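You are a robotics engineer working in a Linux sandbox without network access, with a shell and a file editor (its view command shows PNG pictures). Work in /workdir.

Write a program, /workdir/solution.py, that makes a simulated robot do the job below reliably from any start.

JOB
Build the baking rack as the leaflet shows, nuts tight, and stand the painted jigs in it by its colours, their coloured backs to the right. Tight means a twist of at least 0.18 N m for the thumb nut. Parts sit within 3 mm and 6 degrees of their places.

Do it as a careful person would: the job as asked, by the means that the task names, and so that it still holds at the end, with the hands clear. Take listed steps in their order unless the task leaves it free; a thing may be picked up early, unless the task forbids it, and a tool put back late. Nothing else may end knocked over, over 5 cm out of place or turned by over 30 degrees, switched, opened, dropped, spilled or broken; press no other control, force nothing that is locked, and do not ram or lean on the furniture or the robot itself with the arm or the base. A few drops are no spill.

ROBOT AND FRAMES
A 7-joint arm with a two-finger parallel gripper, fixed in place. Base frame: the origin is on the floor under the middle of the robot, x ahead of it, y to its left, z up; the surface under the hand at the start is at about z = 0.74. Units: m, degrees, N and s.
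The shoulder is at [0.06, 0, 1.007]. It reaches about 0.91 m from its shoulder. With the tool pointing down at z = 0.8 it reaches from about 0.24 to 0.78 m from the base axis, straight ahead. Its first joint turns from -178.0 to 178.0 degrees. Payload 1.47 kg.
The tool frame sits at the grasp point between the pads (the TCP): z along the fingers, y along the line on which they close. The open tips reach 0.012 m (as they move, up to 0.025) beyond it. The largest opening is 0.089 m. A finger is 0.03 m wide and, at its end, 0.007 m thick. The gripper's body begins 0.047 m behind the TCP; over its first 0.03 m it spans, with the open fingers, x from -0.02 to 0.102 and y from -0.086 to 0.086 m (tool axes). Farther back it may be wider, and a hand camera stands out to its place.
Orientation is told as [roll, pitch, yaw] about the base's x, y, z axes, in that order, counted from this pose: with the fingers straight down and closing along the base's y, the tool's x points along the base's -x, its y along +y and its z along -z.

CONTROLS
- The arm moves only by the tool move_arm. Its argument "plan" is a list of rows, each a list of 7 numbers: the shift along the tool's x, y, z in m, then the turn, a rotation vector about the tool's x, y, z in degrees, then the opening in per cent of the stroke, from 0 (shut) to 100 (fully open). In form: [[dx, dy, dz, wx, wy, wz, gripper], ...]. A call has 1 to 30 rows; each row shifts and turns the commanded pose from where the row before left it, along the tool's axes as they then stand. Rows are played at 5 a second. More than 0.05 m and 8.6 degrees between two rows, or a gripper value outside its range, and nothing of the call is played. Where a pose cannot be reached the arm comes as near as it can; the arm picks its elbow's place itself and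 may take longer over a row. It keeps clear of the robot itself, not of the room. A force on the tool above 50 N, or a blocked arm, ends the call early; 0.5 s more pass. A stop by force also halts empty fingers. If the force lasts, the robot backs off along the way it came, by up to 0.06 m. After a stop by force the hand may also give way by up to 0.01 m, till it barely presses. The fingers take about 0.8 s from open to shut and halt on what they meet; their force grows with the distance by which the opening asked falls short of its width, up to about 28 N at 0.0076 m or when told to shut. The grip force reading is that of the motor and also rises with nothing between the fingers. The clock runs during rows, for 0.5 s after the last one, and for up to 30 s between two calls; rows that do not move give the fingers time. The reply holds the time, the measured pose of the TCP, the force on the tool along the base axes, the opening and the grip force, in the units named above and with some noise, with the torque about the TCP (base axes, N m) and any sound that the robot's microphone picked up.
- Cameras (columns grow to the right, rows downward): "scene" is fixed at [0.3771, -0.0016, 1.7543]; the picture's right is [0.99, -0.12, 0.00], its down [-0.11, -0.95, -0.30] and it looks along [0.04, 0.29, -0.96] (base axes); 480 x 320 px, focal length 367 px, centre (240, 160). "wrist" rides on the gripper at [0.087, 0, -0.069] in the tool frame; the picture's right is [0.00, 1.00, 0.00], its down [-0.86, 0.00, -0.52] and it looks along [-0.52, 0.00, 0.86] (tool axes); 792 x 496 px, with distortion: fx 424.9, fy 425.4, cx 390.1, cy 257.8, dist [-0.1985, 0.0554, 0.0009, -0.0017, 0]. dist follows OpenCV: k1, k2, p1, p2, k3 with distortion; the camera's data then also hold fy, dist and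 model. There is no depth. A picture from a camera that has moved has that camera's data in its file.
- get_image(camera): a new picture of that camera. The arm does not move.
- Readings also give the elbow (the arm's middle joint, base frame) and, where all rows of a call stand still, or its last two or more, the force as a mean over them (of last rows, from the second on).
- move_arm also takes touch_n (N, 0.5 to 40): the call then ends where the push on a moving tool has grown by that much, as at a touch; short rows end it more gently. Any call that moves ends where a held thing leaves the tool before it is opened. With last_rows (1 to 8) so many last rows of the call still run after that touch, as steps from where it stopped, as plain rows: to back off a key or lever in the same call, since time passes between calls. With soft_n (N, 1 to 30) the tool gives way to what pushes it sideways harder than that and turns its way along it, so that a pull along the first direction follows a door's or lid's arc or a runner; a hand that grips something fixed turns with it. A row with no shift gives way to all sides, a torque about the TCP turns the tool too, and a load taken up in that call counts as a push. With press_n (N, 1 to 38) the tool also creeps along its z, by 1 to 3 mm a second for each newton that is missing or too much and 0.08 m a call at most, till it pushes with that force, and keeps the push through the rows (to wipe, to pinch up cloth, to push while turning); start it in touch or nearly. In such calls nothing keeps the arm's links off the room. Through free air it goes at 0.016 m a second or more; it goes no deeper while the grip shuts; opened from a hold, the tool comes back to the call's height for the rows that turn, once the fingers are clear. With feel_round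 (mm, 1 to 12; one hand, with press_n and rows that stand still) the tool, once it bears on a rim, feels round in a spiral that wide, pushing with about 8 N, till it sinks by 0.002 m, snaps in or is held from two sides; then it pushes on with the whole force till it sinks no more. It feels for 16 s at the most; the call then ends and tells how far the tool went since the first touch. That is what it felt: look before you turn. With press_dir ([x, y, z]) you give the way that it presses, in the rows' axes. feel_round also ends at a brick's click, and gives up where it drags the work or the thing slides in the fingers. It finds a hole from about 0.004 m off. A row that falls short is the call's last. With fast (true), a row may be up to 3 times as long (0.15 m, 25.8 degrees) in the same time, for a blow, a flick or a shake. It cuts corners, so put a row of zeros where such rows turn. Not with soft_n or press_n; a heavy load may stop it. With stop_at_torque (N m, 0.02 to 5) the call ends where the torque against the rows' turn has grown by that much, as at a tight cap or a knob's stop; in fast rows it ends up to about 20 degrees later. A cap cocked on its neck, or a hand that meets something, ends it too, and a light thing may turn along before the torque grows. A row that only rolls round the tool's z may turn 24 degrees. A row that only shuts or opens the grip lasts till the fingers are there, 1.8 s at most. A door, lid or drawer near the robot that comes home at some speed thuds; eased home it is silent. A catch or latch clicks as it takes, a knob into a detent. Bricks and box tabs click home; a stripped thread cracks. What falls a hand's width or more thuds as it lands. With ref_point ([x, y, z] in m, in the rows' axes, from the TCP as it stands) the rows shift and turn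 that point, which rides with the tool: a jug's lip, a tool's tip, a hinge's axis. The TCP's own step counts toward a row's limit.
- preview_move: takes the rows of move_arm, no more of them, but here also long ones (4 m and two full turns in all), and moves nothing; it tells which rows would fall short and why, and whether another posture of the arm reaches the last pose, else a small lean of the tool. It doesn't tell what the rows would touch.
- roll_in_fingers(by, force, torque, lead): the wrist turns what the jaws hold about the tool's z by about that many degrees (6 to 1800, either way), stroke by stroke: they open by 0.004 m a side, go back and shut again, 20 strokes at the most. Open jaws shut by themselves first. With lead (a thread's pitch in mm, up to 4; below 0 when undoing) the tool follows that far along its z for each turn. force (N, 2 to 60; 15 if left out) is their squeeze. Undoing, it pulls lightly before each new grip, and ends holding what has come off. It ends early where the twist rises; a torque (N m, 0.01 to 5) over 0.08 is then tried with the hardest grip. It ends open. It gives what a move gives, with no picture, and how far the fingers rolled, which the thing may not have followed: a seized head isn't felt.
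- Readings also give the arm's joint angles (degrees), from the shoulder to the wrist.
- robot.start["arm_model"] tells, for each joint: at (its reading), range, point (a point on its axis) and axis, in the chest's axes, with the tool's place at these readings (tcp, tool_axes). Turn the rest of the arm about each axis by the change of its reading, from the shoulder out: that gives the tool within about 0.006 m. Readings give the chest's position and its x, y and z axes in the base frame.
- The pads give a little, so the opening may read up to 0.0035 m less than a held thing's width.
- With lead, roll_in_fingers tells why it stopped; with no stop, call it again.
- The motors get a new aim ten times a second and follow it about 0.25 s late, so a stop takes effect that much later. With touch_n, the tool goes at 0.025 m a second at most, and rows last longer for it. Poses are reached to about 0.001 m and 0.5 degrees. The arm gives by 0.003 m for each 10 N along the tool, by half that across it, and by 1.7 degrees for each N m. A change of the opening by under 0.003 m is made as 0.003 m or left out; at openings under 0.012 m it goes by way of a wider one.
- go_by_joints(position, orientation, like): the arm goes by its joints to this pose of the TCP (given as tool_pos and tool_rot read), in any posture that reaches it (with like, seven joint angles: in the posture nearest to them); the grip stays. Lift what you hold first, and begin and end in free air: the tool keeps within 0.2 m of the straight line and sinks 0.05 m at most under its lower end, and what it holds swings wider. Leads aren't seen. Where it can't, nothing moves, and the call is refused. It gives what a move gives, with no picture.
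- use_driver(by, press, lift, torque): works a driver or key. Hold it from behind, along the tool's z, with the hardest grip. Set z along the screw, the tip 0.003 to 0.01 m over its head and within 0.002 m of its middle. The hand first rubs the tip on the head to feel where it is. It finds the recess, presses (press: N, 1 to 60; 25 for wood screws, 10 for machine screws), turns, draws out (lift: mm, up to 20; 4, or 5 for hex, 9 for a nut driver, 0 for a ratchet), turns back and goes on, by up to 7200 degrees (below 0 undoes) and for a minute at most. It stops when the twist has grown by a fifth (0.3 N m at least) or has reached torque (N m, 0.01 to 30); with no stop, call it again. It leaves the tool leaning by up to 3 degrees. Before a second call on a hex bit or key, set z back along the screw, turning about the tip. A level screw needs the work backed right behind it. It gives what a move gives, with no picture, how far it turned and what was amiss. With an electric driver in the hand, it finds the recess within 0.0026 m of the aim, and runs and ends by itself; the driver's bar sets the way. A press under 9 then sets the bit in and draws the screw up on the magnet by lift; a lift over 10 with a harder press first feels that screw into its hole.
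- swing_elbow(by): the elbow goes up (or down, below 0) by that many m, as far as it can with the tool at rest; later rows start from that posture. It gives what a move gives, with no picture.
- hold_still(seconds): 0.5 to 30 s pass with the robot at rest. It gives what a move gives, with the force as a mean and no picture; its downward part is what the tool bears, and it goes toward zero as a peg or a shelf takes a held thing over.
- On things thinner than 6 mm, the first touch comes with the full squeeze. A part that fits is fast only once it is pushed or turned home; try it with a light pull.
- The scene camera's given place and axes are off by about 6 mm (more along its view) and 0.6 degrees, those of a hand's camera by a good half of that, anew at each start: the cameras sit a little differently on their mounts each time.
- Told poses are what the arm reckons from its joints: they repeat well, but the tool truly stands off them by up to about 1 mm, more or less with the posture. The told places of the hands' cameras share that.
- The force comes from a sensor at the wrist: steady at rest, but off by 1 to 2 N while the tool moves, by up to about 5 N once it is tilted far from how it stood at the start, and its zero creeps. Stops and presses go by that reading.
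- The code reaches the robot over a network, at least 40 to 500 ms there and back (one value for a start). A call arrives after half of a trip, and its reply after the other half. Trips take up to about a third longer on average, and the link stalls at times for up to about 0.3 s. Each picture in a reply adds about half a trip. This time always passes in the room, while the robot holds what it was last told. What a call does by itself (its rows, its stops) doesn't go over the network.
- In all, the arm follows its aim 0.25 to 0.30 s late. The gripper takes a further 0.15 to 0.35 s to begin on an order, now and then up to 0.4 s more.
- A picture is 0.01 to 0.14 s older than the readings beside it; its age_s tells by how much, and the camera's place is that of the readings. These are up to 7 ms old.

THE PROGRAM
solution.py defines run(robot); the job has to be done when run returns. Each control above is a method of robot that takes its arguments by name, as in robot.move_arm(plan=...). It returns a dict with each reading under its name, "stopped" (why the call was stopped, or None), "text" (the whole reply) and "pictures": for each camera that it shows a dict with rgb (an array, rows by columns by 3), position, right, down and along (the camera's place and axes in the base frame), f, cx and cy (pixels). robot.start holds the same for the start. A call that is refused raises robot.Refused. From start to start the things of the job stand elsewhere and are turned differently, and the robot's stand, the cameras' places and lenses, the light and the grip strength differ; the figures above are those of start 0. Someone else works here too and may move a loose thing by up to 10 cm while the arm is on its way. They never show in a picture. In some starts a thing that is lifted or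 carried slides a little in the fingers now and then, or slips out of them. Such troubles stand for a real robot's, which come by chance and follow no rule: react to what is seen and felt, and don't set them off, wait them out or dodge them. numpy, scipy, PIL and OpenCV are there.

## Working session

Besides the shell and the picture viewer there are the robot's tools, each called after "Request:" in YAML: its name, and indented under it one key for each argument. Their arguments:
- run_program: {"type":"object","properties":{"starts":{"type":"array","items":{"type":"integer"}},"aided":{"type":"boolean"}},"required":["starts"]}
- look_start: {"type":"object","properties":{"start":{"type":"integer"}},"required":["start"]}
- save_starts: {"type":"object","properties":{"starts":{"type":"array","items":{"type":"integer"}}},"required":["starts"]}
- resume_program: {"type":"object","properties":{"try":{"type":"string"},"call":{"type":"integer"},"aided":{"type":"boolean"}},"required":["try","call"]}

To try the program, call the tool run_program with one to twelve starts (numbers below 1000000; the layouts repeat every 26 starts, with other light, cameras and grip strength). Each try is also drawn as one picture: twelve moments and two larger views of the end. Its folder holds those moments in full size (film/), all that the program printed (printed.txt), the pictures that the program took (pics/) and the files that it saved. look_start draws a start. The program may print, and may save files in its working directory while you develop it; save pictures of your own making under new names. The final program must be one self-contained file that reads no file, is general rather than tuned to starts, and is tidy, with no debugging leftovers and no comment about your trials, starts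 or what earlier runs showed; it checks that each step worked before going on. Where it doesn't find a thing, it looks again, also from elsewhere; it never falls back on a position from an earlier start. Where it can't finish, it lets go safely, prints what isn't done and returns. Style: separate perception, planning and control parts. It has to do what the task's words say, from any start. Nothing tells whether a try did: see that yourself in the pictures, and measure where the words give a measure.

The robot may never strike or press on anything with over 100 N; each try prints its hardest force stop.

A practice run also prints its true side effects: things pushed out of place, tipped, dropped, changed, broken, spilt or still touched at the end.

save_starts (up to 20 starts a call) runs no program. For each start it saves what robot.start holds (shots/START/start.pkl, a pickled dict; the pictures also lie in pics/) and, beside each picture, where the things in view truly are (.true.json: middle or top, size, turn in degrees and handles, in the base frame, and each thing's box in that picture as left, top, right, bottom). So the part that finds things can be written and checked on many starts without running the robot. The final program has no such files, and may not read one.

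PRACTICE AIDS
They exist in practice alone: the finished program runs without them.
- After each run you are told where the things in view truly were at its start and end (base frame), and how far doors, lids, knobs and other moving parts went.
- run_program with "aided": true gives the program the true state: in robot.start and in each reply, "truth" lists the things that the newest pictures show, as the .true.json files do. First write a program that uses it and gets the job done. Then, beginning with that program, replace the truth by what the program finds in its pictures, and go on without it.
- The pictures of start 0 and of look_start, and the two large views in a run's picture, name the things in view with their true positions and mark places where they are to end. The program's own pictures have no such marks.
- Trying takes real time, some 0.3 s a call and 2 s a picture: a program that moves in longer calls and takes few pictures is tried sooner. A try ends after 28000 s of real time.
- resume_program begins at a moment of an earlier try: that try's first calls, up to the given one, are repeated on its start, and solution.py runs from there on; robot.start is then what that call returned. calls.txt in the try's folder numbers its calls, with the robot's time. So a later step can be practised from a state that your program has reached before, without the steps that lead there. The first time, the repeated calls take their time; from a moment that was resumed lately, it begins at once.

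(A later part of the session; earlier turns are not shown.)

```bash
cd /workdir && tail -5 train5.log && ls && wc -l src/*
```

```text
70291 0.64 0.5544 6.39
73478 0.68 0.5616 3.11
78072 0.72 0.5605 2.02
84477 0.76 0.5441 3.0
91092 0.8 0.5399 1.64
NET
__pycache__
ba.pkl
ba.py
base.py
bg1.sh
bg2.sh
bias.py
bt.py
bt2.py
build.py
calref.pkl
calt.py
data
dbg1.py
dbg2.py
dd.py
dev.py
drags.py
ds.py
dv.py
e1.py
ed.py
eng.py
exlib.py
exp1.py
exp2.py
exp3.py
exp4.py
exp5.py
exp6.py
exp7.py
fin.py
fit1.pkl
fit2.pkl
fitall.py
fitrest.py
fitrest2.py
furn.py
hookerr.pkl
hookerr.py
hookerr2.py
hv.py
hv2.py
idn.py
jigfit.py
jp.pkl
jp2.pkl
jp3.pkl
lab.log
lab2.py
lab3.log
lab3.py
labels.py
lv.py
mem.log
mont.py
near.py
net0.pkl
net1.pkl
net1a.pkl
net2.pkl
net2w.pkl
net3.pkl
net3a.pkl
net4.pkl
net5.pkl
netA.pkl
off1.log
off2.log
off3.log
offnut.py
offplan.py
offroll.py
offroll2.py
offsee.py
oracle.py
p1.py
p2.py
p3.py
p4.py
p5.py
pics
pk.py
plan_view.py
pv.py
q1.py
raw.pkl
replay.py
rest.pkl
routes.py
rshow.py
runs
rv.py
scn.py
seats.py
shape1.py
shots
sol.py
sol_022.py
sol_023.py
sol_026.py
sol_b20.py
solution.py
src
src_022
src_023
src_024
src_026
start0
t.py
t2.py
t3.py
t4.py
tab.py
tab2.py
tb.sh
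tpose.py
train.py
train0.log
train1.log
train2.log
train3.log
train4.log
train5.log
tv.py
v
vis.py
watch.py
where.py
wmap.py
    24 src/00_head.py
    95 src/10_geometry.py
   345 src/20_shapes.py
    75 src/30_labeller.py
   240 src/35_views.py
   245 src/40_search.py
   302 src/45_scene.py
   310 src/50_reach.py
   444 src/55_grasps.py
   311 src/57_moves.py
    81 src/60_arm.py
   127 src/65_looking.py
   307 src/70_worker.py
   102 src/80_job.py
  3008 total
```

```bash
cd /workdir && cat src/55_grasps.py
```

```text
# ======================================================================================
# Planning: grasps, transfers and drags
# ======================================================================================

# Where the part's point may lie on the pads: across them and back from their tips, in millimetres.
PAD_POINTS = np.array([(0, 12), (0, 8), (0, 6.2), (0, 5), (0, 4)] + [
    (side * across, back) for across, back in ((6, 8), (9, 5.5), (10.5, 4.3), (11.6, 3.3), (8, 3.5))
    for side in (1, -1)])

# How much more than a part's width the fingers open, the room around them in millimetres, the cost.
FINGER_ROOM = ((4.5 * MM, 0, 2.2), (9 * MM, 0, 0.7), (9 * MM, 3, 0.0))


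@dataclass
class Grasp:
    hold: np.ndarray          # the tool's pose in the frame of the part
    width: float              # of the part between the pads
    cost: float = 0.0
    square: bool = False      # along the part's axis, which passes through the TCP
    family: tuple = ()        # grasps of one family differ only by a symmetry of the part
    carried: np.ndarray = None    # the hold once the part has settled between the shut fingers

    def __post_init__(self):
        if self.carried is None:
            self.carried = self.hold


def is_upright(thing):
    return thing.pose[2, 2] > 0.9


def settled(thing, hold):
    """The hold after the fingers have shut. A lying jig spins so that its back goes down; a round
    part is reckoned to be turned so that the fingers close along its x."""
    if thing.shape is JIG:
        return on_facet(hold, 1 if thing.pose[2, 1] > 0 else -1) if by_the_edges(hold) else hold
    return hold if thing.shape in BARS else pose(rot(Z, -heading(hold[:3, 1]))) @ hold


def pinches(thing):
    """The ways to pinch a part: its point between the pads, the line on which they close, the
    direction of the fingers at no lean, its width there, and a name."""
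    shape, up = thing.shape, thing.pose[2, :3]
    if shape in BARS:
        height, width = (19, BAR_WIDTH) if shape is BAR else (12, BAR_HEIGHT)
        return [(np.array([x, 0, height]) * MM, side * Y, -Z, width * MM, (x, side))
                for x in (0, 15, -15, 30, -30, 45, -45) for side in (1, -1)]
    if shape is JIG:
        ways = []
        for name, point, across, ahead, width in (
                ("flanks", JIG_HEAD, Y, -JIG_IN_SLOT[2, :3], JIG_THICKNESS * MM),
                ("edges", JIG_EDGES[:3, 3], JIG_EDGES[:3, 0], -JIG_EDGES[:3, 2], 21.5 * MM)):
            if abs(across @ up) < 0.6 and not is_upright(thing):
                across = unit(across - (across @ up) * up)
            along = axes_from(across, ahead)[:, 0]
            ways += [(point, side * across, along, width, (name, side)) for side in (1, -1)]
        return ways
    first = heading(up) + 90 if abs(up[2]) < 0.9999 else 0
    if shape is NUT:
        points, width = [(2.7 if up[2] > -0.9 else 1.0, -1)], NUT_WIDTH
    else:
        heights = (8.5, 6, 0) if shape is SHORT_SPACER else (17, 8, 0)
        points, width = [(end * height, -end) for height in heights for end in (1, -1)], SPACER_WIDTH
    return [(height * MM * Z, direction(first + turn), way * Z, width * MM, (height, way))
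            for height, way in points for turn in range(0, 360, 15)]


def tilt_cost(drop):
    """The cost of a hand whose fingers point down by this share of their length."""
    tilt = np.degrees(np.arccos(np.clip(drop, -1, 1)))
    return np.where(tilt < 93, 0.6 * (tilt / 45) ** 2, np.inf)


def all_grasps(thing, terrain):
    """The grasps of a part at which the fingertips have room."""
    grasps = []
    across, back = PAD_POINTS.T
    pad_costs = 0.25 * np.maximum(0, 8 - np.minimum(back, 15 - abs(across))) + 0.03 * abs(across) - 0.02 * back
    leans = (0,) if thing.shape in BARS else range(-165, 181, 15) if thing.shape is NUT else range(-105, 106, 15)
    for point, closing, ahead, width, name in pinches(thing):
        slope = np.degrees(abs(np.arcsin(np.clip(thing.pose[2, :3] @ closing, -1, 1))))
        if slope > 40:
            continue
        spots = np.column_stack([across * MM, 0 * across, fingertip(width) - back * MM])
        cost = slope / 15 + (abs(point[0]) / 0.02 if thing.shape in BARS else 0)
        cost += 3 * (name[0] == "edges" and is_upright(thing))    # it may spin either way in the fingers
        for lean in leans:
            along = rot(closing, lean) @ ahead
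            drop = -thing.pose[2, :3] @ along
            if drop < 0.1:
                continue
            holds = np.tile(pose(np.column_stack([np.cross(closing, along), closing, along])), (len(spots), 1, 1))
            holds[:, :3, 3] = point - spots @ holds[0, :3, :3].T
            gaps = terrain.gaps(thing.pose @ holds, hand_between(width, width).corners, terrain.fine)
            costs = pad_costs + cost + tilt_cost(drop)
            spin = settled(thing, holds[0]) @ inverse(holds[0])
            grasps += [Grasp(holds[k], width, costs[k], lean == 0 and across[k] == 0, (name, lean, k),
                             spin @ holds[k]) for k in np.flatnonzero(gaps > 0)]
    return grasps


def way_out(tool):
    """The direction nearest to straight up in which the open fingers slide off a part."""
    return unit(Z - tool[:3, 1] * tool[2, 1])


@dataclass
class Goal:
    """A pose for a part. It begins to go onto its studs or into its slot `depth` above that pose."""
    offset: np.ndarray        # the pose, in the frame of the base if there is one
    cost: float = 0.0
    base: Thing = None        # what it goes onto or into, other than the table
    depth: float = 0.0
    final: bool = False
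    settling: np.ndarray = field(default_factory=pose)    # how the part moves on once it is let go

    @property
    def pose(self):
        return self.base.pose @ self.offset if self.base else self.offset


@dataclass
class Transfer:
    part: Thing
    grasp: Grasp
    pick: Station
    goal: Goal
    place: Station
    cost: float
    choices: list             # the goals from which the goal was chosen


@dataclass
class Slide:
    """The hand slides a thing over the table: in a grasp, or else under the shut fingers."""
    part: Thing
    grasp: Grasp
    pick: Station
    end: np.ndarray           # the tool's pose at the end
    cost: float


@dataclass
class Roll:
    """The hand takes a fallen bar by an ear and rolls it over its lower edge, past the tipping point.
    Then it opens and draws back, so that the bar tips on until it stands."""
    part: Thing
    grasp: Grasp
    pick: Station
    rolling: list             # the tool's poses with the fingers shut
    cost: float

    ANGLE, PLAY, LIFT, RETREAT = 64, 0.009, 0.003, 0.03


@dataclass
class Tightening:
    """The hand grips a nut that is already on its stud, and runs it down."""
    part: Thing
    grasp: Grasp
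    pick: Station
    goal: Goal
    cost: float = 0.0


class SlideMap:
    """The ways along which a part can be dragged. It turns only where something swings its tail round."""

    CELL, HALF, TURNS = 0.005, 38, np.arange(-105, 106, 15)

    def __init__(self, part, terrain, on_table, workable):
        self.centre, ground = part.centre, terrain.height_at(part.centre)
        steps = np.arange(-self.HALF, self.HALF + 1) * self.CELL
        self.shifts = np.dstack([*np.meshgrid(steps, steps), np.zeros((len(steps),) * 2)])
        skin = part.skin[np.argsort(part.skin[:, 2])]
        skin = skin[np.unique(np.round(skin[:, :2] / (3 * MM)), axis=0, return_index=True)[1]]
        spots = self.centre + self.shifts
        self.hits = hits = np.array([
            (terrain.height_at(spots[:, :, None] + (skin - self.centre) @ rot(Z, turn).T)
             > np.maximum(skin[:, 2], ground) + MM).sum(axis=2) for turn in self.TURNS])
        nodes = np.arange(hits.size).reshape(hits.shape)
        self.start = nodes[len(self.TURNS) // 2, self.HALF, self.HALF]
        step_up = terrain.height_at(spots) - ground
        passable = ((hits <= hits.flat[self.start] + 1) & (step_up < 3 * MM) & (step_up > -0.015)
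                    & (on_table(spots) | (np.linalg.norm(self.shifts, axis=2) < 0.02) & ~on_table(self.centre)))
        free = passable.any(axis=0)
        free[free] = workable(self.shifts[free])
        free[self.HALF, self.HALF] = True
        passable &= free
        froms, links = nodes[1:-1, 1:-1, 1:-1].ravel(), []
        for down, right, swing in itertools.product((-1, 0, 1), repeat=3):
            ahead = froms + down * len(steps) + right
            tos = ahead + swing * len(steps) ** 2
            usable = passable.flat[tos] & ((swing == 0) | (hits.flat[ahead] > hits.flat[tos] + 1)
                                           & (hits.flat[ahead] > hits.flat[froms]) & (part.shape is JIG))
            efforts = np.hypot(down, right) * self.CELL * (15 + 3 * hits.flat[tos]) + 0.4 * abs(swing) + 1e-6
            links.append((efforts[usable], froms[usable], tos[usable]))
        efforts, froms, tos = map(np.concatenate, zip(*links))
        self.efforts, self.before = dijkstra(csr_matrix((efforts, (froms, tos)), (hits.size,) * 2),
                                             indices=self.start, return_predecessors=True)

    def ends(self, count):
        """Some of the nodes at which the part lies free, the nearest first."""
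        _, rows, columns = np.indices(self.hits.shape)
        efforts = np.where((self.hits == 0) & (rows % 2 == 0) & (columns % 2 == 0),
                           self.efforts.reshape(self.hits.shape), np.inf).ravel()
        nodes = np.argsort(efforts)[:count]
        return nodes[np.isfinite(efforts[nodes])]

    def shift(self, node):
        return self.shifts[np.unravel_index(node, self.hits.shape)[1:]]

    def motion(self, node):
        turn = self.TURNS[node // self.hits[0].size]
        return pose(rot(Z, turn), self.centre + self.shift(node)) @ pose(p=-self.centre)

    def first_leg(self, node):
        """The longest straight shift that keeps close to the way to this node."""
        way = [node]
        while way[-1] != self.start:
            way.append(self.before[way[-1]])
        way = self.shift(np.array(way))
        return next(end for k, end in enumerate(way)
                    if np.linalg.norm(np.cross(way[k:], unit(end)), axis=1).max() < 6 * MM)


class Planner:
    """Plans how to move one part among the other things."""

    def __init__(self, kinematics, part, others, table):
        self.part = part
        self.reach = Reach(kinematics, others, table)
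        self.terrain = self.reach.terrain

    def grasps(self):
        grasps = all_grasps(self.part, self.terrain)
        for grasp in grasps:
            grasp.cost += self.tried(self.part.pose @ grasp.hold)
        return grasps

    def tried(self, tool):
        """The cost of coming at the part once more in a way that has failed."""
        return sum(1.5 * (np.abs(tool - failed)[:3, :3].max() < 0.2) for failed in self.part.failed_picks)

    def room(self, tools, width):
        """For each pose of the tool: the cost of its want of room, and how far the fingers open."""
        costs, openings = np.full(len(tools), np.inf), np.zeros(len(tools))
        left = np.arange(len(tools))
        for play, margin, cost in FINGER_ROOM:
            left = left[self.terrain.clears(tools[left], hand_between(width, width + play, margin))]
            costs[left], openings[left] = cost, width + play
        return costs, openings

    def loaded_hand(self, grasp):
        return hand_between(grasp.width, grasp.width).holding(apply(inverse(grasp.carried), self.part.shape.skin))

    def station(self, tool, grasp, limit=np.inf):
        """The station at which the fingers take or leave the part, if it costs less than `limit`."""
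        (cost,), (opening,) = self.room(tool[None], grasp.width)
        if cost >= limit or not self.reach.kinematics.postures_near(tool):
            return None
        station = self.reach.station(tool, self.loaded_hand(grasp))
        if station:
            station.cost, station.opening = station.cost + cost, opening
        return station if station and station.cost < limit else None

    def square_pick(self, limit):
        """A grasp along the part's axis that costs less than `limit`, and its station; else None."""
        for grasp in sorted(self.grasps, key=lambda grasp: grasp.cost):
            if grasp.square and (station := self.station(self.part.pose @ grasp.hold, grasp, limit - grasp.cost)):
                return grasp, station
        return None

    def easy_to_take(self):
        """Whether the part stands upright with room for a plain grasp from above."""
        rising = self.part.pose[2, 2]
        return (rising if self.part.shape in (NUT, JIG) else abs(rising)) > 0.98 and self.square_pick(1.5)

    def placing(self, grasp, goals, limit=np.inf):
        """The best of the goals for the part in this grasp, and its station; None if none will do."""
        tools = np.array([goal.pose for goal in goals]).reshape(-1, 4, 4) @ grasp.carried
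        costs = [goal.cost for goal in goals] + tilt_cost(-tools[:, 2, 2]) + 3 * np.abs(tools[:, 2, 1])
        usable = np.flatnonzero(costs < limit)
        usable = usable[self.terrain.gaps(tools[usable], hand_between(grasp.width, grasp.width).corners,
                                          self.terrain.fine) > 0]
        best, count = None, 0
        for k in usable[np.argsort(costs[usable], kind="stable")]:
            if costs[k] >= limit - 0.1 or count >= 12:
                break
            station = self.station(tools[k], grasp, limit - costs[k])
            if station:
                station.cost += costs[k]
                best, limit = (goals[k], station), station.cost
            count += best is not None
        return best

    def transfer(self, goals, square=False, limit=12.0):
        """The cheapest transfer to one of the goals; None if none costs less than `limit`."""
        grasps = [grasp for grasp in self.grasps if grasp.square or not square]
        if not grasps or not goals:
            return None
        kinds = np.unique(np.round([[*goal.pose[2, :3], goal.cost] for goal in goals], 2), axis=0)
        drops = -np.array([grasp.carried[:3, 2] for grasp in grasps]) @ kinds[:, :3].T
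        rest = (tilt_cost(drops) + kinds[:, 3]).min(axis=1)
        best, placings, count = None, {}, 0
        for k in np.argsort(rest + [grasp.cost for grasp in grasps], kind="stable"):
            grasp = grasps[k]
            if grasp.cost + rest[k] >= limit - 0.15 or count >= 40:
                break
            if grasp.family in placings:
                rest[k] = placings[grasp.family][1].cost if placings[grasp.family] else np.inf
            if grasp.cost + rest[k] >= limit:
                continue
            pick = self.station(self.part.pose @ grasp.hold, grasp, limit - grasp.cost - rest[k])
            if not pick:
                continue
            if grasp.family not in placings:
                placings[grasp.family] = self.placing(grasp, goals, limit - grasp.cost)
            count += best is not None
            if placings[grasp.family]:
                goal, place = placings[grasp.family]
                if grasp.cost + pick.cost + place.cost < limit:
                    limit = grasp.cost + pick.cost + place.cost
                    best = Transfer(self.part, grasp, pick, goal, place, limit, goals)
        return best

    def roll(self, place):
        """The best roll of a fallen bar that lies at this place; None if there is no room for one."""
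        landing = place @ pose(p=-(BAR_HEIGHT + BAR_WIDTH) / 2 * MM * Y)
        if place[2, 2] < 0.995 or self.terrain.gaps(landing[None], BAR.skin[::7], self.terrain.coarse)[0] < -2 * MM:
            return None
        edge, width = pose(p=-BAR_HEIGHT / 2 * MM * Y), EAR_THICKNESS * MM
        rolled = np.array([place @ edge @ pose(rot(X, share * Roll.ANGLE), share ** 3 * Roll.LIFT * Z) @ inverse(edge)
                           for share in np.linspace(0, 1, 8)])
        hand, rolls = hand_between(width, width + Roll.PLAY), []
        for end, side in itertools.product((1, -1), repeat=2):
            hold = pose(axes_from(-Z, side * X), np.array([end * 115, 9, 34]) * MM)
            rolling = rolled @ hold
            away = rolling[-1] @ pose(p=-Roll.RETREAT * Z)
            if self.terrain.clears(np.array([*rolling, away]), hand, -2 * MM).all():
                pick = self.reach.station(rolling[0], hand)
                if pick and all(self.reach.follows(pick, tool, hand) for tool in (rolling[-1], away)):
                    pick.opening = width + Roll.PLAY
                    effort = min([option[0] for option in self.reach.kinematics.postures_near(away)] + [9])
                    rolls.append(Roll(self.part, Grasp(hold, width), pick, list(rolling),
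                                      pick.cost + self.tried(rolling[0]) + effort))
        return min(rolls, key=lambda roll: roll.cost, default=None)

    def presses(self):
        """The poses in which the shut fingers bear on the top of the part, their costs and, where
        they bear with an edge, its direction."""
        skin = self.part.skin
        near = skin[np.linalg.norm((skin - self.part.centre)[:, :2], axis=1) < 8 * MM]
        top = near[near[:, 2] > near[:, 2].max() - 0.4 * MM].mean(axis=0)
        bearings = [(np.eye(3), (x, y), 0.08 * abs(x) + 0.15 * abs(y), 0 * X)
                    for x in (0, 6, -6, 10, -10) for y in (0, 3, -3)]
        for lean in (15, -15, 30, -30, 45, -45):
            side = np.sign(lean)
            bearings += [(rot(Y, lean), (-15 * side, 0), 0.5 + abs(lean) / 60, Y),
                         (rot(X, lean), (0, 7.6 * side), 0.7 + abs(lean) / 60, X)]
        tools, costs, edges = [], [], []
        for (lean, spot, cost, edge), yaw in itertools.product(bearings, range(0, 360, 15)):
            axes = rot(Z, yaw) @ TOOL_DOWN @ lean
            tools.append(pose(axes, top - axes @ (spot[0] * MM, spot[1] * MM, fingertip(0))))
            costs.append(cost + self.tried(tools[-1]))
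            edges.append(axes @ edge)
        return np.array(tools), np.array(costs), np.array(edges)

    def backed(self, tools, direction):
        """The presses, set back so that the part, which lags in a drag, stays under the fingers."""
        back = 5 + 3.5 * direction @ self.part.pose[:3, 2] if self.part.shape is JIG else 3
        return pose(p=-back * MM * direction) @ tools

    def can_press(self, tools):
        usable = self.reach.overstretch(tools) < 0.02
        usable[usable] = self.terrain.clears(tools[usable], hand_between(0, 0))
        return usable

    def workable(self, tools, shifts):
        """For each shift of the part, whether one of the presses has room there."""
        left = np.arange(len(shifts))
        for tool in tools:
            moved = np.tile(tool, (len(left), 1, 1))
            moved[:, :3, 3] += shifts[left]
            left = left[~self.can_press(moved)]
        return ~np.isin(np.arange(len(shifts)), left)

    def awkwardness(self, motions):
        """How hard the part is to pinch after each of the motions."""
        bare = all_grasps(self.part, Terrain([], self.terrain.height_at(self.part.centre), np.zeros(3)))
        if not bare:
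            bare = [Grasp(inverse(self.part.pose) @ pose(TOOL_DOWN, self.part.centre + 0.03 * Z), 0.03)]
        samples = {grasp.family[:2]: grasp for grasp in sorted(bare, key=lambda grasp: -grasp.cost)}
        costs = []
        for grasp in sorted(samples.values(), key=lambda grasp: grasp.cost)[:14]:
            tools = motions @ self.part.pose @ grasp.hold
            costs.append(np.minimum(self.room(tools, grasp.width)[0], 6) + 100 * self.reach.overstretch(tools))
        return np.min(costs, axis=0) + 2 * np.minimum(costs, 2).mean(axis=0)

    def drag(self, on_table):
        """The next straight drag on the best way to where the part is easier to pinch, or None."""
        presses, press_costs, edges = self.presses()
        usable = self.can_press(presses)
        if not usable.any():
            return None
        samples = np.vstack([presses[usable][::usable.sum() // 12 + 1], presses[::7]])
        slides = SlideMap(self.part, self.terrain, on_table, functools.partial(self.workable, samples))
        ends = slides.ends(1500)
        here, *there = self.awkwardness(np.array([np.eye(4), *map(slides.motion, ends)]))
        costs = np.where(np.array(there) < here - 0.5, there + slides.efforts[ends], np.inf)
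        best, legs = None, []
        for k in np.argsort(costs)[:400]:
            limit = best.cost if best else np.inf
            leg = slides.first_leg(ends[k]) if costs[k] < limit else 0 * Z
            if leg.any() and all(distance(leg, other) > 0.012 for other in legs):
                legs.append(leg)
                totals = costs[k] + press_costs + 1.2 * np.abs(edges @ unit(leg))
                best = self.drag_along(leg, np.vstack([self.backed(presses, unit(leg)), presses]),
                                       np.concatenate([totals, totals + 2]), limit) or best
        return best

    def drag_along(self, leg, tools, costs, limit):
        """The best drag along the leg, or part of it, with one of the presses."""
        hand, best = hand_between(0, 0), None
        usable = costs < limit
        usable[usable] = self.can_press(tools[usable])
        if not usable.any():
            return None
        tools, costs = tools[usable], costs[usable]
        left, shares = np.arange(len(tools)), np.zeros(len(tools))
        for share in np.linspace(0, 1, int(np.linalg.norm(leg) / 0.006) + 2)[1:]:
            left = left[self.terrain.clears(pose(p=share * leg) @ tools[left], hand)]
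            shares[left] = share
        costs += 4 * (1 - shares) + ~self.terrain.clears(tools, hand_between(0, 0, 3))
        costs[(shares < 1) & (shares * np.linalg.norm(leg) < 0.02)] = np.inf
        for press in np.argsort(costs)[:40]:
            if costs[press] >= limit:
                break
            station, end = self.reach.station(tools[press], hand), shifted(tools[press], shares[press] * leg)
            if station and costs[press] + station.cost < limit and self.reach.follows(station, end, hand):
                limit = costs[press] + station.cost
                best = Slide(self.part, None, station, end, limit)
        return best
```

```bash
cd /workdir && cat src/57_moves.py
```

```text
# ======================================================================================
# Planning: the job and its next move
# ======================================================================================

@dataclass(eq=False)
class Place:
    """Where a part belongs, in the frame of the stand."""
    name: str
    shape: Shape
    pose: np.ndarray
    depth: float
    colour: str = ""
    part: Thing = None        # the part that has been built in here

    def takes(self, thing):
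        return thing.shape is self.shape and thing.colour == self.colour and not thing.built_in


ROWS = {"rear": (36, LONG_SPACER, ("blue", "bronze", "pink", "bronze", "blue")),
        "front": (-36, SHORT_SPACER, ("bronze", "green", "pink", "green", "bronze"))}
STUD_STUB = 20                # how far a stud stands out of its spacer, in millimetres
SLOT_DEPTH = 0.0245
THREAD_START = 0.006          # a nut stands this much above its place before it is turned


def leaflet_steps():
    """The places of the parts, step by step as the leaflet shows them."""
    def at(x, y, z):
        return pose(p=np.array([x, y, z]) * MM)

    spacers, bars, nuts, jig_rows = [], [], [], []
    for row, (y, spacer, colours) in ROWS.items():
        seat = PLATE_HEIGHT + spacer.length
        top = seat + EAR_THICKNESS
        for side, x in (("left", -STUD_X), ("right", STUD_X)):
            spacers.append(Place(f"{row} {side} spacer", spacer, at(x, y, seat - spacer.length / 2),
                                 (spacer.length + STUD_STUB) * MM))
            nuts.append(Place(f"{row} {side} nut", NUT, at(x, y, top + NUT_HEIGHT / 2),
                              (STUD_STUB - EAR_THICKNESS) * MM))
        bars.append(Place(f"{row} bar", BAR, at(0, y, top - BAR_HEIGHT), STUD_STUB * MM))
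        jig_rows.append([Place(f"{row} jig {k + 1} ({colour})", JIG, at(x, y, top) @ JIG_IN_SLOT,
                               SLOT_DEPTH, colour) for k, (x, colour) in enumerate(zip(BAR_SLOTS, colours))])
    return [spacers, bars, nuts, *jig_rows]


def turned_about(place, step=15):
    return [place @ pose(rot(Z, angle)) for angle in range(0, 360, step)]


def into_slot(mouth, cost, base, final=False):
    return Goal(mouth @ JIG_ENTERING, cost, base, SLOT_DEPTH, final, inverse(JIG_ENTERING) @ JIG_IN_SLOT)


def final_goals(place, stand):
    """The poses in which a part can be left at its place. A spacer slides the last way by itself."""
    if place.shape is JIG:
        return [into_slot(place.pose @ inverse(JIG_IN_SLOT), 0, stand, final=True)]
    if place.shape in (BAR, NUT):
        return [Goal(offset, 0, stand, place.depth, final=True)
                for offset in turned_about(place.pose, 180 if place.shape is BAR else 15)]
    seats = turned_about(place.pose) + turned_about(place.pose @ pose(rot(X, 180)))
    return [Goal(shifted(seat, fall * Z), 70 * fall, stand, place.depth - fall, True, pose(p=-fall * seat[2, :3]))
            for fall in (0, 0.01, 0.02) for seat in seats]


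def slot_goals(scene, steps, part):
    """The free slots in which a jig can wait to be gripped anew: in the holder or, the wrong way
    round, in the finished rack."""
    mouths = [(mouth, 1.5, base) for base, mouth in scene.slots() if base.shape is HOLDER]
    places = list(itertools.chain(*steps))
    if all(place.part for place in places if place.shape is not JIG):
        mouths += [(place.pose @ inverse(JIG_IN_SLOT) @ pose(rot(Z, 180)), 2.5, scene.stand)
                   for place in places if place.shape is JIG]
    others = np.vstack([thing.skin for thing in scene.others(part) if thing.shape in SMALL_PARTS] + [Z[None]])
    goals = []
    for mouth, cost, base in mouths:
        x, y, z = apply(inverse(base.pose @ mouth), others).T / MM
        if not ((np.abs(x + 5) < 20) & (np.abs(y) < 12) & (z > -20) & (z < 80)).any():
            goals.append(into_slot(mouth, cost, base))
    return goals


def resting_poses(part):
    """How a part can be set down on the table: its turn, and the cost of going on from there."""
    tilt = angle_between(part.pose[:3, 2], Z)
    if part.shape in BARS:
        return [(np.eye(3), 1.5)]
    if part.shape is JIG:
        as_it_lies = [(part.pose[:3, :3], 7.0)] if abs(tilt - 90) < 30 else []
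        aslant = [(rot(axis, angle), 10) for axis in (X, Y) for angle in (60, -60)]    # on its hook, to tip over
        return as_it_lies + [(turn, 7.2) for turn in resting_turns(JIG)] + aslant
    if part.shape is NUT:
        costs = {round(tilt): 7 + max(0, tilt - 90) / 22, 0: 1.5, 46: 3.5, 90: 5.5, 105: 6.5}
    else:
        costs = {round(tilt): 7, 0: 1.5, 180: 1.5, 90: 4.5}
    return [(rot(X, side * angle), cost) for angle, cost in costs.items() for side in (1, -1)[:2 if angle % 180 else 1]]


def gap_to_stand(place, points):
    """How far the points lie outside the outline of the stand at this place."""
    return (np.abs(apply(inverse(place), points)[:, :2]) - STAND.boxes[0][1][:2]).max(axis=1)


def table_goals(scene, planner):
    """Free places on the table, within easy reach, where a part can wait to be gripped anew."""
    shape, shoulder = planner.part.shape, planner.reach.kinematics.shoulder
    steps = np.arange(-0.4, 0.4, 0.01)
    spots = np.dstack([*np.meshgrid(steps, steps), np.zeros((len(steps),) * 2)]).reshape(-1, 3)
    spots = spots + (*scene.stand.pose[:2, 3], scene.table)
    taken = ((planner.terrain.coarse[planner.terrain.cells(spots)] > scene.table + MM) | ~scene.on_table(spots)
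             | ~scene.in_work_area(spots) | (gap_to_stand(scene.stand.pose, spots) < 0.03)
             | (np.linalg.norm(spots - scene.stand.centre, axis=1) > 0.31))
    room = cv2.distanceTransform(np.uint8(~taken).reshape(len(steps), -1), cv2.DIST_L2, 5).ravel() * 0.01
    brinks = np.maximum(0, 0.08 - scene.table_map.at(spots))
    scores = (np.minimum(room, 0.09) - 0.7 * brinks
              - 0.2 * np.abs(np.linalg.norm((spots - shoulder)[:, :2], axis=1) - 0.46))
    scores[(room < 0.025) | (np.linalg.norm(spots - planner.part.centre, axis=1) < 0.03)] = -1
    goals = []
    for rank in range(120 if shape in BARS else 3):
        spot, brink = spots[scores.argmax()], brinks[scores.argmax()]
        if scores.max() <= -1:
            break
        scores[np.linalg.norm(spots - spot, axis=1) < (0.018 if shape in BARS else 0.07)] = -1
        for turn, cost in resting_poses(planner.part):
            skin = shape.skin @ turn.T
            middle = turn @ (JIG_HEAD / 2 if shape is JIG else np.zeros(3))
            rest = pose(turn, (*-middle[:2], -skin[:, 2].min()))
            for yaw in range(0, 360, 15 if cost < 2 else 30):
                goal = flat_pose(*spot, yaw) @ rest
                awkward = abs(goal[:3, 2] @ unit((spot - shoulder) * (1, 1, 0)))
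                if (planner.terrain.gaps(goal[None], shape.skin[::7], planner.terrain.coarse)[0] > -MM
                        and scene.on_table(apply(goal, 0.5 * shape.skin[::70])).all()):
                    shut_in = shape is JIG and gap_to_stand(scene.stand.pose, apply(goal, JIG.wire)).min() < 0.033
                    goals.append(Goal(goal, cost + 0.2 * min(rank, 5) + awkward + 30 * brink + 2 * shut_in))
    return goals


def dearer(goals, extra):
    return [replace(goal, cost=goal.cost + extra) for goal in goals]


def misfit(part, place, stand):
    """How far a part is from sitting at a place, as a share of what is allowed."""
    seat = stand.pose @ place.pose
    relative = inverse(seat) @ part.pose
    if part.shape is JIG:
        return max(distance(part.centre, apply(seat, JIG_HEAD)) / (3.5 * MM), angle_between(relative[:3, 2], Z) / 7,
                   angle_between(relative[:3, 0], X) / 30)
    if part.shape is BAR:
        ends = apply(relative, np.outer((-1, 1), STUD_X * MM * X))
        return max(np.linalg.norm(np.abs(ends) - STUD_X * MM * X, axis=1).max() / (2.2 * MM),
                   angle_between(relative[:3, 2], Z) / 8)
    axis = relative[:3, 2] * (1 if part.shape is NUT else np.sign(relative[2, 2]))
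    return max(np.linalg.norm(relative[:3, 3]) / (2.6 * MM), angle_between(axis, Z) / 12)


def seated(part, place, stand):
    """The pose of a part that sits exactly at the place, the way round that it now is."""
    turns = [np.eye(3)] if part.shape is JIG else [np.eye(3), rot(Z, 180)]
    return min((stand.pose @ place.pose @ pose(turn) for turn in turns), key=lambda seat: turn_between(seat, part.pose))


class Strategy:
    """Chooses the next move that brings a part nearer to its place."""

    GOOD_ENOUGH, TOO_DEAR = 2.5, 20
    DRAG_COST = 6.5
    LONGEST_PULL = 0.042      # of the stand, from where it first stood

    def __init__(self, kinematics, scene, steps):
        self.kinematics, self.scene, self.steps = kinematics, scene, steps
        self.stand_at_first = scene.stand.pose

    def planner(self, part):
        return Planner(self.kinematics, part, self.scene.others(part), self.scene.table)

    def loose(self):
        return [thing for thing in self.scene.things if thing.shape in PART_COUNTS and not thing.built_in]

    def next_move(self, places):
        """The next move toward filling the open places of one step; None if there is none."""
        if places[0].shape is BAR:                # the near bar goes first: it is the stand's handle
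            places = [min(places, key=lambda place: distance(self.spot(place), self.kinematics.shoulder))]
        return (self.clear_the_stand() or self.pull_the_stand() or self.finish_nut(places) or self.advance(places)
                or self.stand_bar_up() or self.clear_the_way(places))

    def stand_bar_up(self):
        """A roll of a bar that has fallen on its side, or else a move to where there is room for that."""
        for bar in self.scene.all(FALLEN_BAR):
            planner = self.planner(bar)
            roll = planner.roll(bar.pose)
            if roll and roll.cost < 6:
                return roll
            goals = [replace(goal, cost=other.cost) for goal in table_goals(self.scene, planner)
                     if (other := planner.roll(goal.pose))]
            return planner.transfer(goals, True, roll.cost - 1 if roll else self.TOO_DEAR) or roll
        return None

    def spot(self, place):
        return apply(self.scene.stand.pose, place.pose[:3, 3])

    def parts_for(self, places):
        return [part for part in self.loose() if any(place.takes(part) for place in places)]

    def on_stud(self, nut, place):
        x, y, z = apply(inverse(self.scene.stand.pose @ place.pose), nut.centre)
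        return nut.shape is place.shape is NUT and is_upright(nut) and np.hypot(x, y) < 3 * MM and z < THREAD_START + 2 * MM

    def finish_nut(self, places):
        """A nut that is on its stud is run down or, if it will not take the thread, taken off again."""
        for nut, place in itertools.product(self.loose(), places):
            if self.on_stud(nut, place):
                nut.pose = pose(p=(*self.spot(place)[:2], nut.pose[2, 3]))
                planner = self.planner(nut)
                if nut.idle_runs > 1 and distance(nut.centre, self.spot(place)) > THREAD_START - 2 * MM:
                    return planner.transfer(table_goals(self.scene, planner), True)
                if pick := planner.square_pick(1.5) or planner.square_pick(6):
                    return Tightening(nut, *pick, final_goals(place, self.scene.stand)[0])
        return None

    def advance(self, places):
        """The best move of a part for one of the places: into it, or else to where it is easier to take."""
        stand, best = self.scene.stand, None
        parts = [part for part in self.parts_for(places)
                 if not any(self.on_stud(part, place) for place in itertools.chain(*self.steps))]
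        parts.sort(key=lambda part: (len(part.failed_picks) + part.doubts // 2 + (part.quality < GOOD_FIT - 0.1),
                                     -part.handled * is_upright(part), not is_upright(part),
                                     distance(part.centre, stand.centre)))
        for part in parts:
            planner = self.planner(part)
            goals = [goal for place in places if place.takes(part) for goal in final_goals(place, stand)]
            best = planner.transfer(goals, part.shape in (NUT, BAR), best.cost if best else self.TOO_DEAR) or best
            if (not best or best.cost > self.GOOD_ENOUGH) and not planner.easy_to_take():
                best = self.aside(planner, best.cost if best else self.TOO_DEAR) or best
            if best and best.cost <= self.GOOD_ENOUGH + 3 * (part.shape is JIG):
                break
        return best

    def aside(self, planner, limit):
        """The best move that leaves the part in a slot or on the table, easier to take than now."""
        part, best = planner.part, None
        again = 2.0 * part.handled                # moves that led nowhere make further ones dearer

        def bound():
            return best.cost if best else limit

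        def rising(place):
            return place[2, 2] if part.shape is NUT else abs(place[2, 2])

        if part.shape is JIG:
            goals = slot_goals(self.scene, self.steps, part)
            best = planner.transfer(dearer(goals, again * is_upright(part)), limit=limit)
        if part.shape is not JIG or not is_upright(part):
            goals = [replace(goal, cost=goal.cost + again * (rising(goal.pose) < rising(part.pose) + 0.2))
                     for goal in table_goals(self.scene, planner)]
            best = planner.transfer(goals, limit=bound()) or best
            if part.shape in SMALL_PARTS and bound() > self.DRAG_COST + again + 1:
                drag = planner.drag(self.scene.on_table)
                if drag and drag.cost + self.DRAG_COST + again < bound():
                    best = replace(drag, cost=drag.cost + self.DRAG_COST + again)
        return best

    def first_aside(self, parts):
        return next(filter(None, (self.aside(self.planner(part), self.TOO_DEAR) for part in parts)), None)

    def clear_the_stand(self):
        """A move of a loose part that lies on the stand, or so near that the rack would shut it in."""
        stand, places = self.scene.stand, list(itertools.chain(*self.steps))
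        room = 0.03 if not any(place.part for place in places) else 0
        return self.first_aside(
            part for part in self.loose() if part.shape is not BAR and part.handled < 4
            and not (part.shape is JIG and is_upright(part)) and not any(self.on_stud(part, place) for place in places)
            and gap_to_stand(stand.pose, part.skin).min() < room * (part.shape is JIG)
            and all(misfit(part, place, stand) > 2 for place in places if place.takes(part)))

    def clear_the_way(self, places):
        """A move of a loose thing that lies next to one of the places, or next to a part for them."""
        parts = self.parts_for(places)
        spots = [part.centre for part in parts] + [self.spot(place) for place in places]
        gaps = {thing: min(distance(thing.centre, spot) for spot in spots) + 0.015 * thing.handled
                for thing in self.loose() if thing not in parts}
        return self.first_aside(thing for thing in sorted(gaps, key=gaps.get) if gaps[thing] < 0.1)

    def overreach(self, place):
        studs = apply(place, [(x * MM, row[0] * MM, 0) for x in (-STUD_X, STUD_X) for row in ROWS.values()])
        return np.linalg.norm((studs - self.kinematics.shoulder)[:, :2], axis=1).max() - EASY_REACH

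    def pull_the_stand(self):
        """If its studs are hard to reach, a slide of the stand toward the robot, held by a bar."""
        stand, scene = self.scene.stand, self.scene
        bars = [bar for bar in scene.all(BAR) if bar.built_in]
        if not bars or stand.handled >= 3 or self.overreach(stand.pose) < 6 * MM:
            return None
        obstacles = [(thing.skin[thing.skin[:, 2] < scene.table + 0.01], 30 if thing.shape in SMALL_PARTS else 300)
                     for thing in scene.others(stand) if not thing.built_in]
        obstacles = [(near, weight) for points, weight in obstacles
                     if len(near := thinned(points[gap_to_stand(stand.pose, points) < 0.08], 3 * MM))]

        def cost(end):
            pushed = sum(weight * max(0, 3 * MM - gap_to_stand(end, points).min()) for points, weight in obstacles)
            return (pushed + 300 * max(0, self.overreach(end)) + 10 * distance(end[:3, 3], stand.centre)
                    + 0.04 * turn_between(end, stand.pose))

        steps = np.arange(-0.042, 0.043, 0.006)
        ends = [self.stand_at_first @ flat_pose(x, y, 0, turn) for x in steps for y in steps
                for turn in range(-15, 16, 3) if np.hypot(x, y) <= self.LONGEST_PULL]
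        end = min((end for end in ends if self.overreach(end) < self.overreach(stand.pose) - 4 * MM),
                  key=cost, default=None)
        planner = self.planner(min(bars, key=lambda bar: distance(bar.centre, self.kinematics.shoulder)))
        pick = end is not None and (planner.square_pick(1.5) or planner.square_pick(6))
        return Slide(planner.part, *pick, end @ inverse(stand.pose) @ pick[1].tool, 0) if pick else None
```

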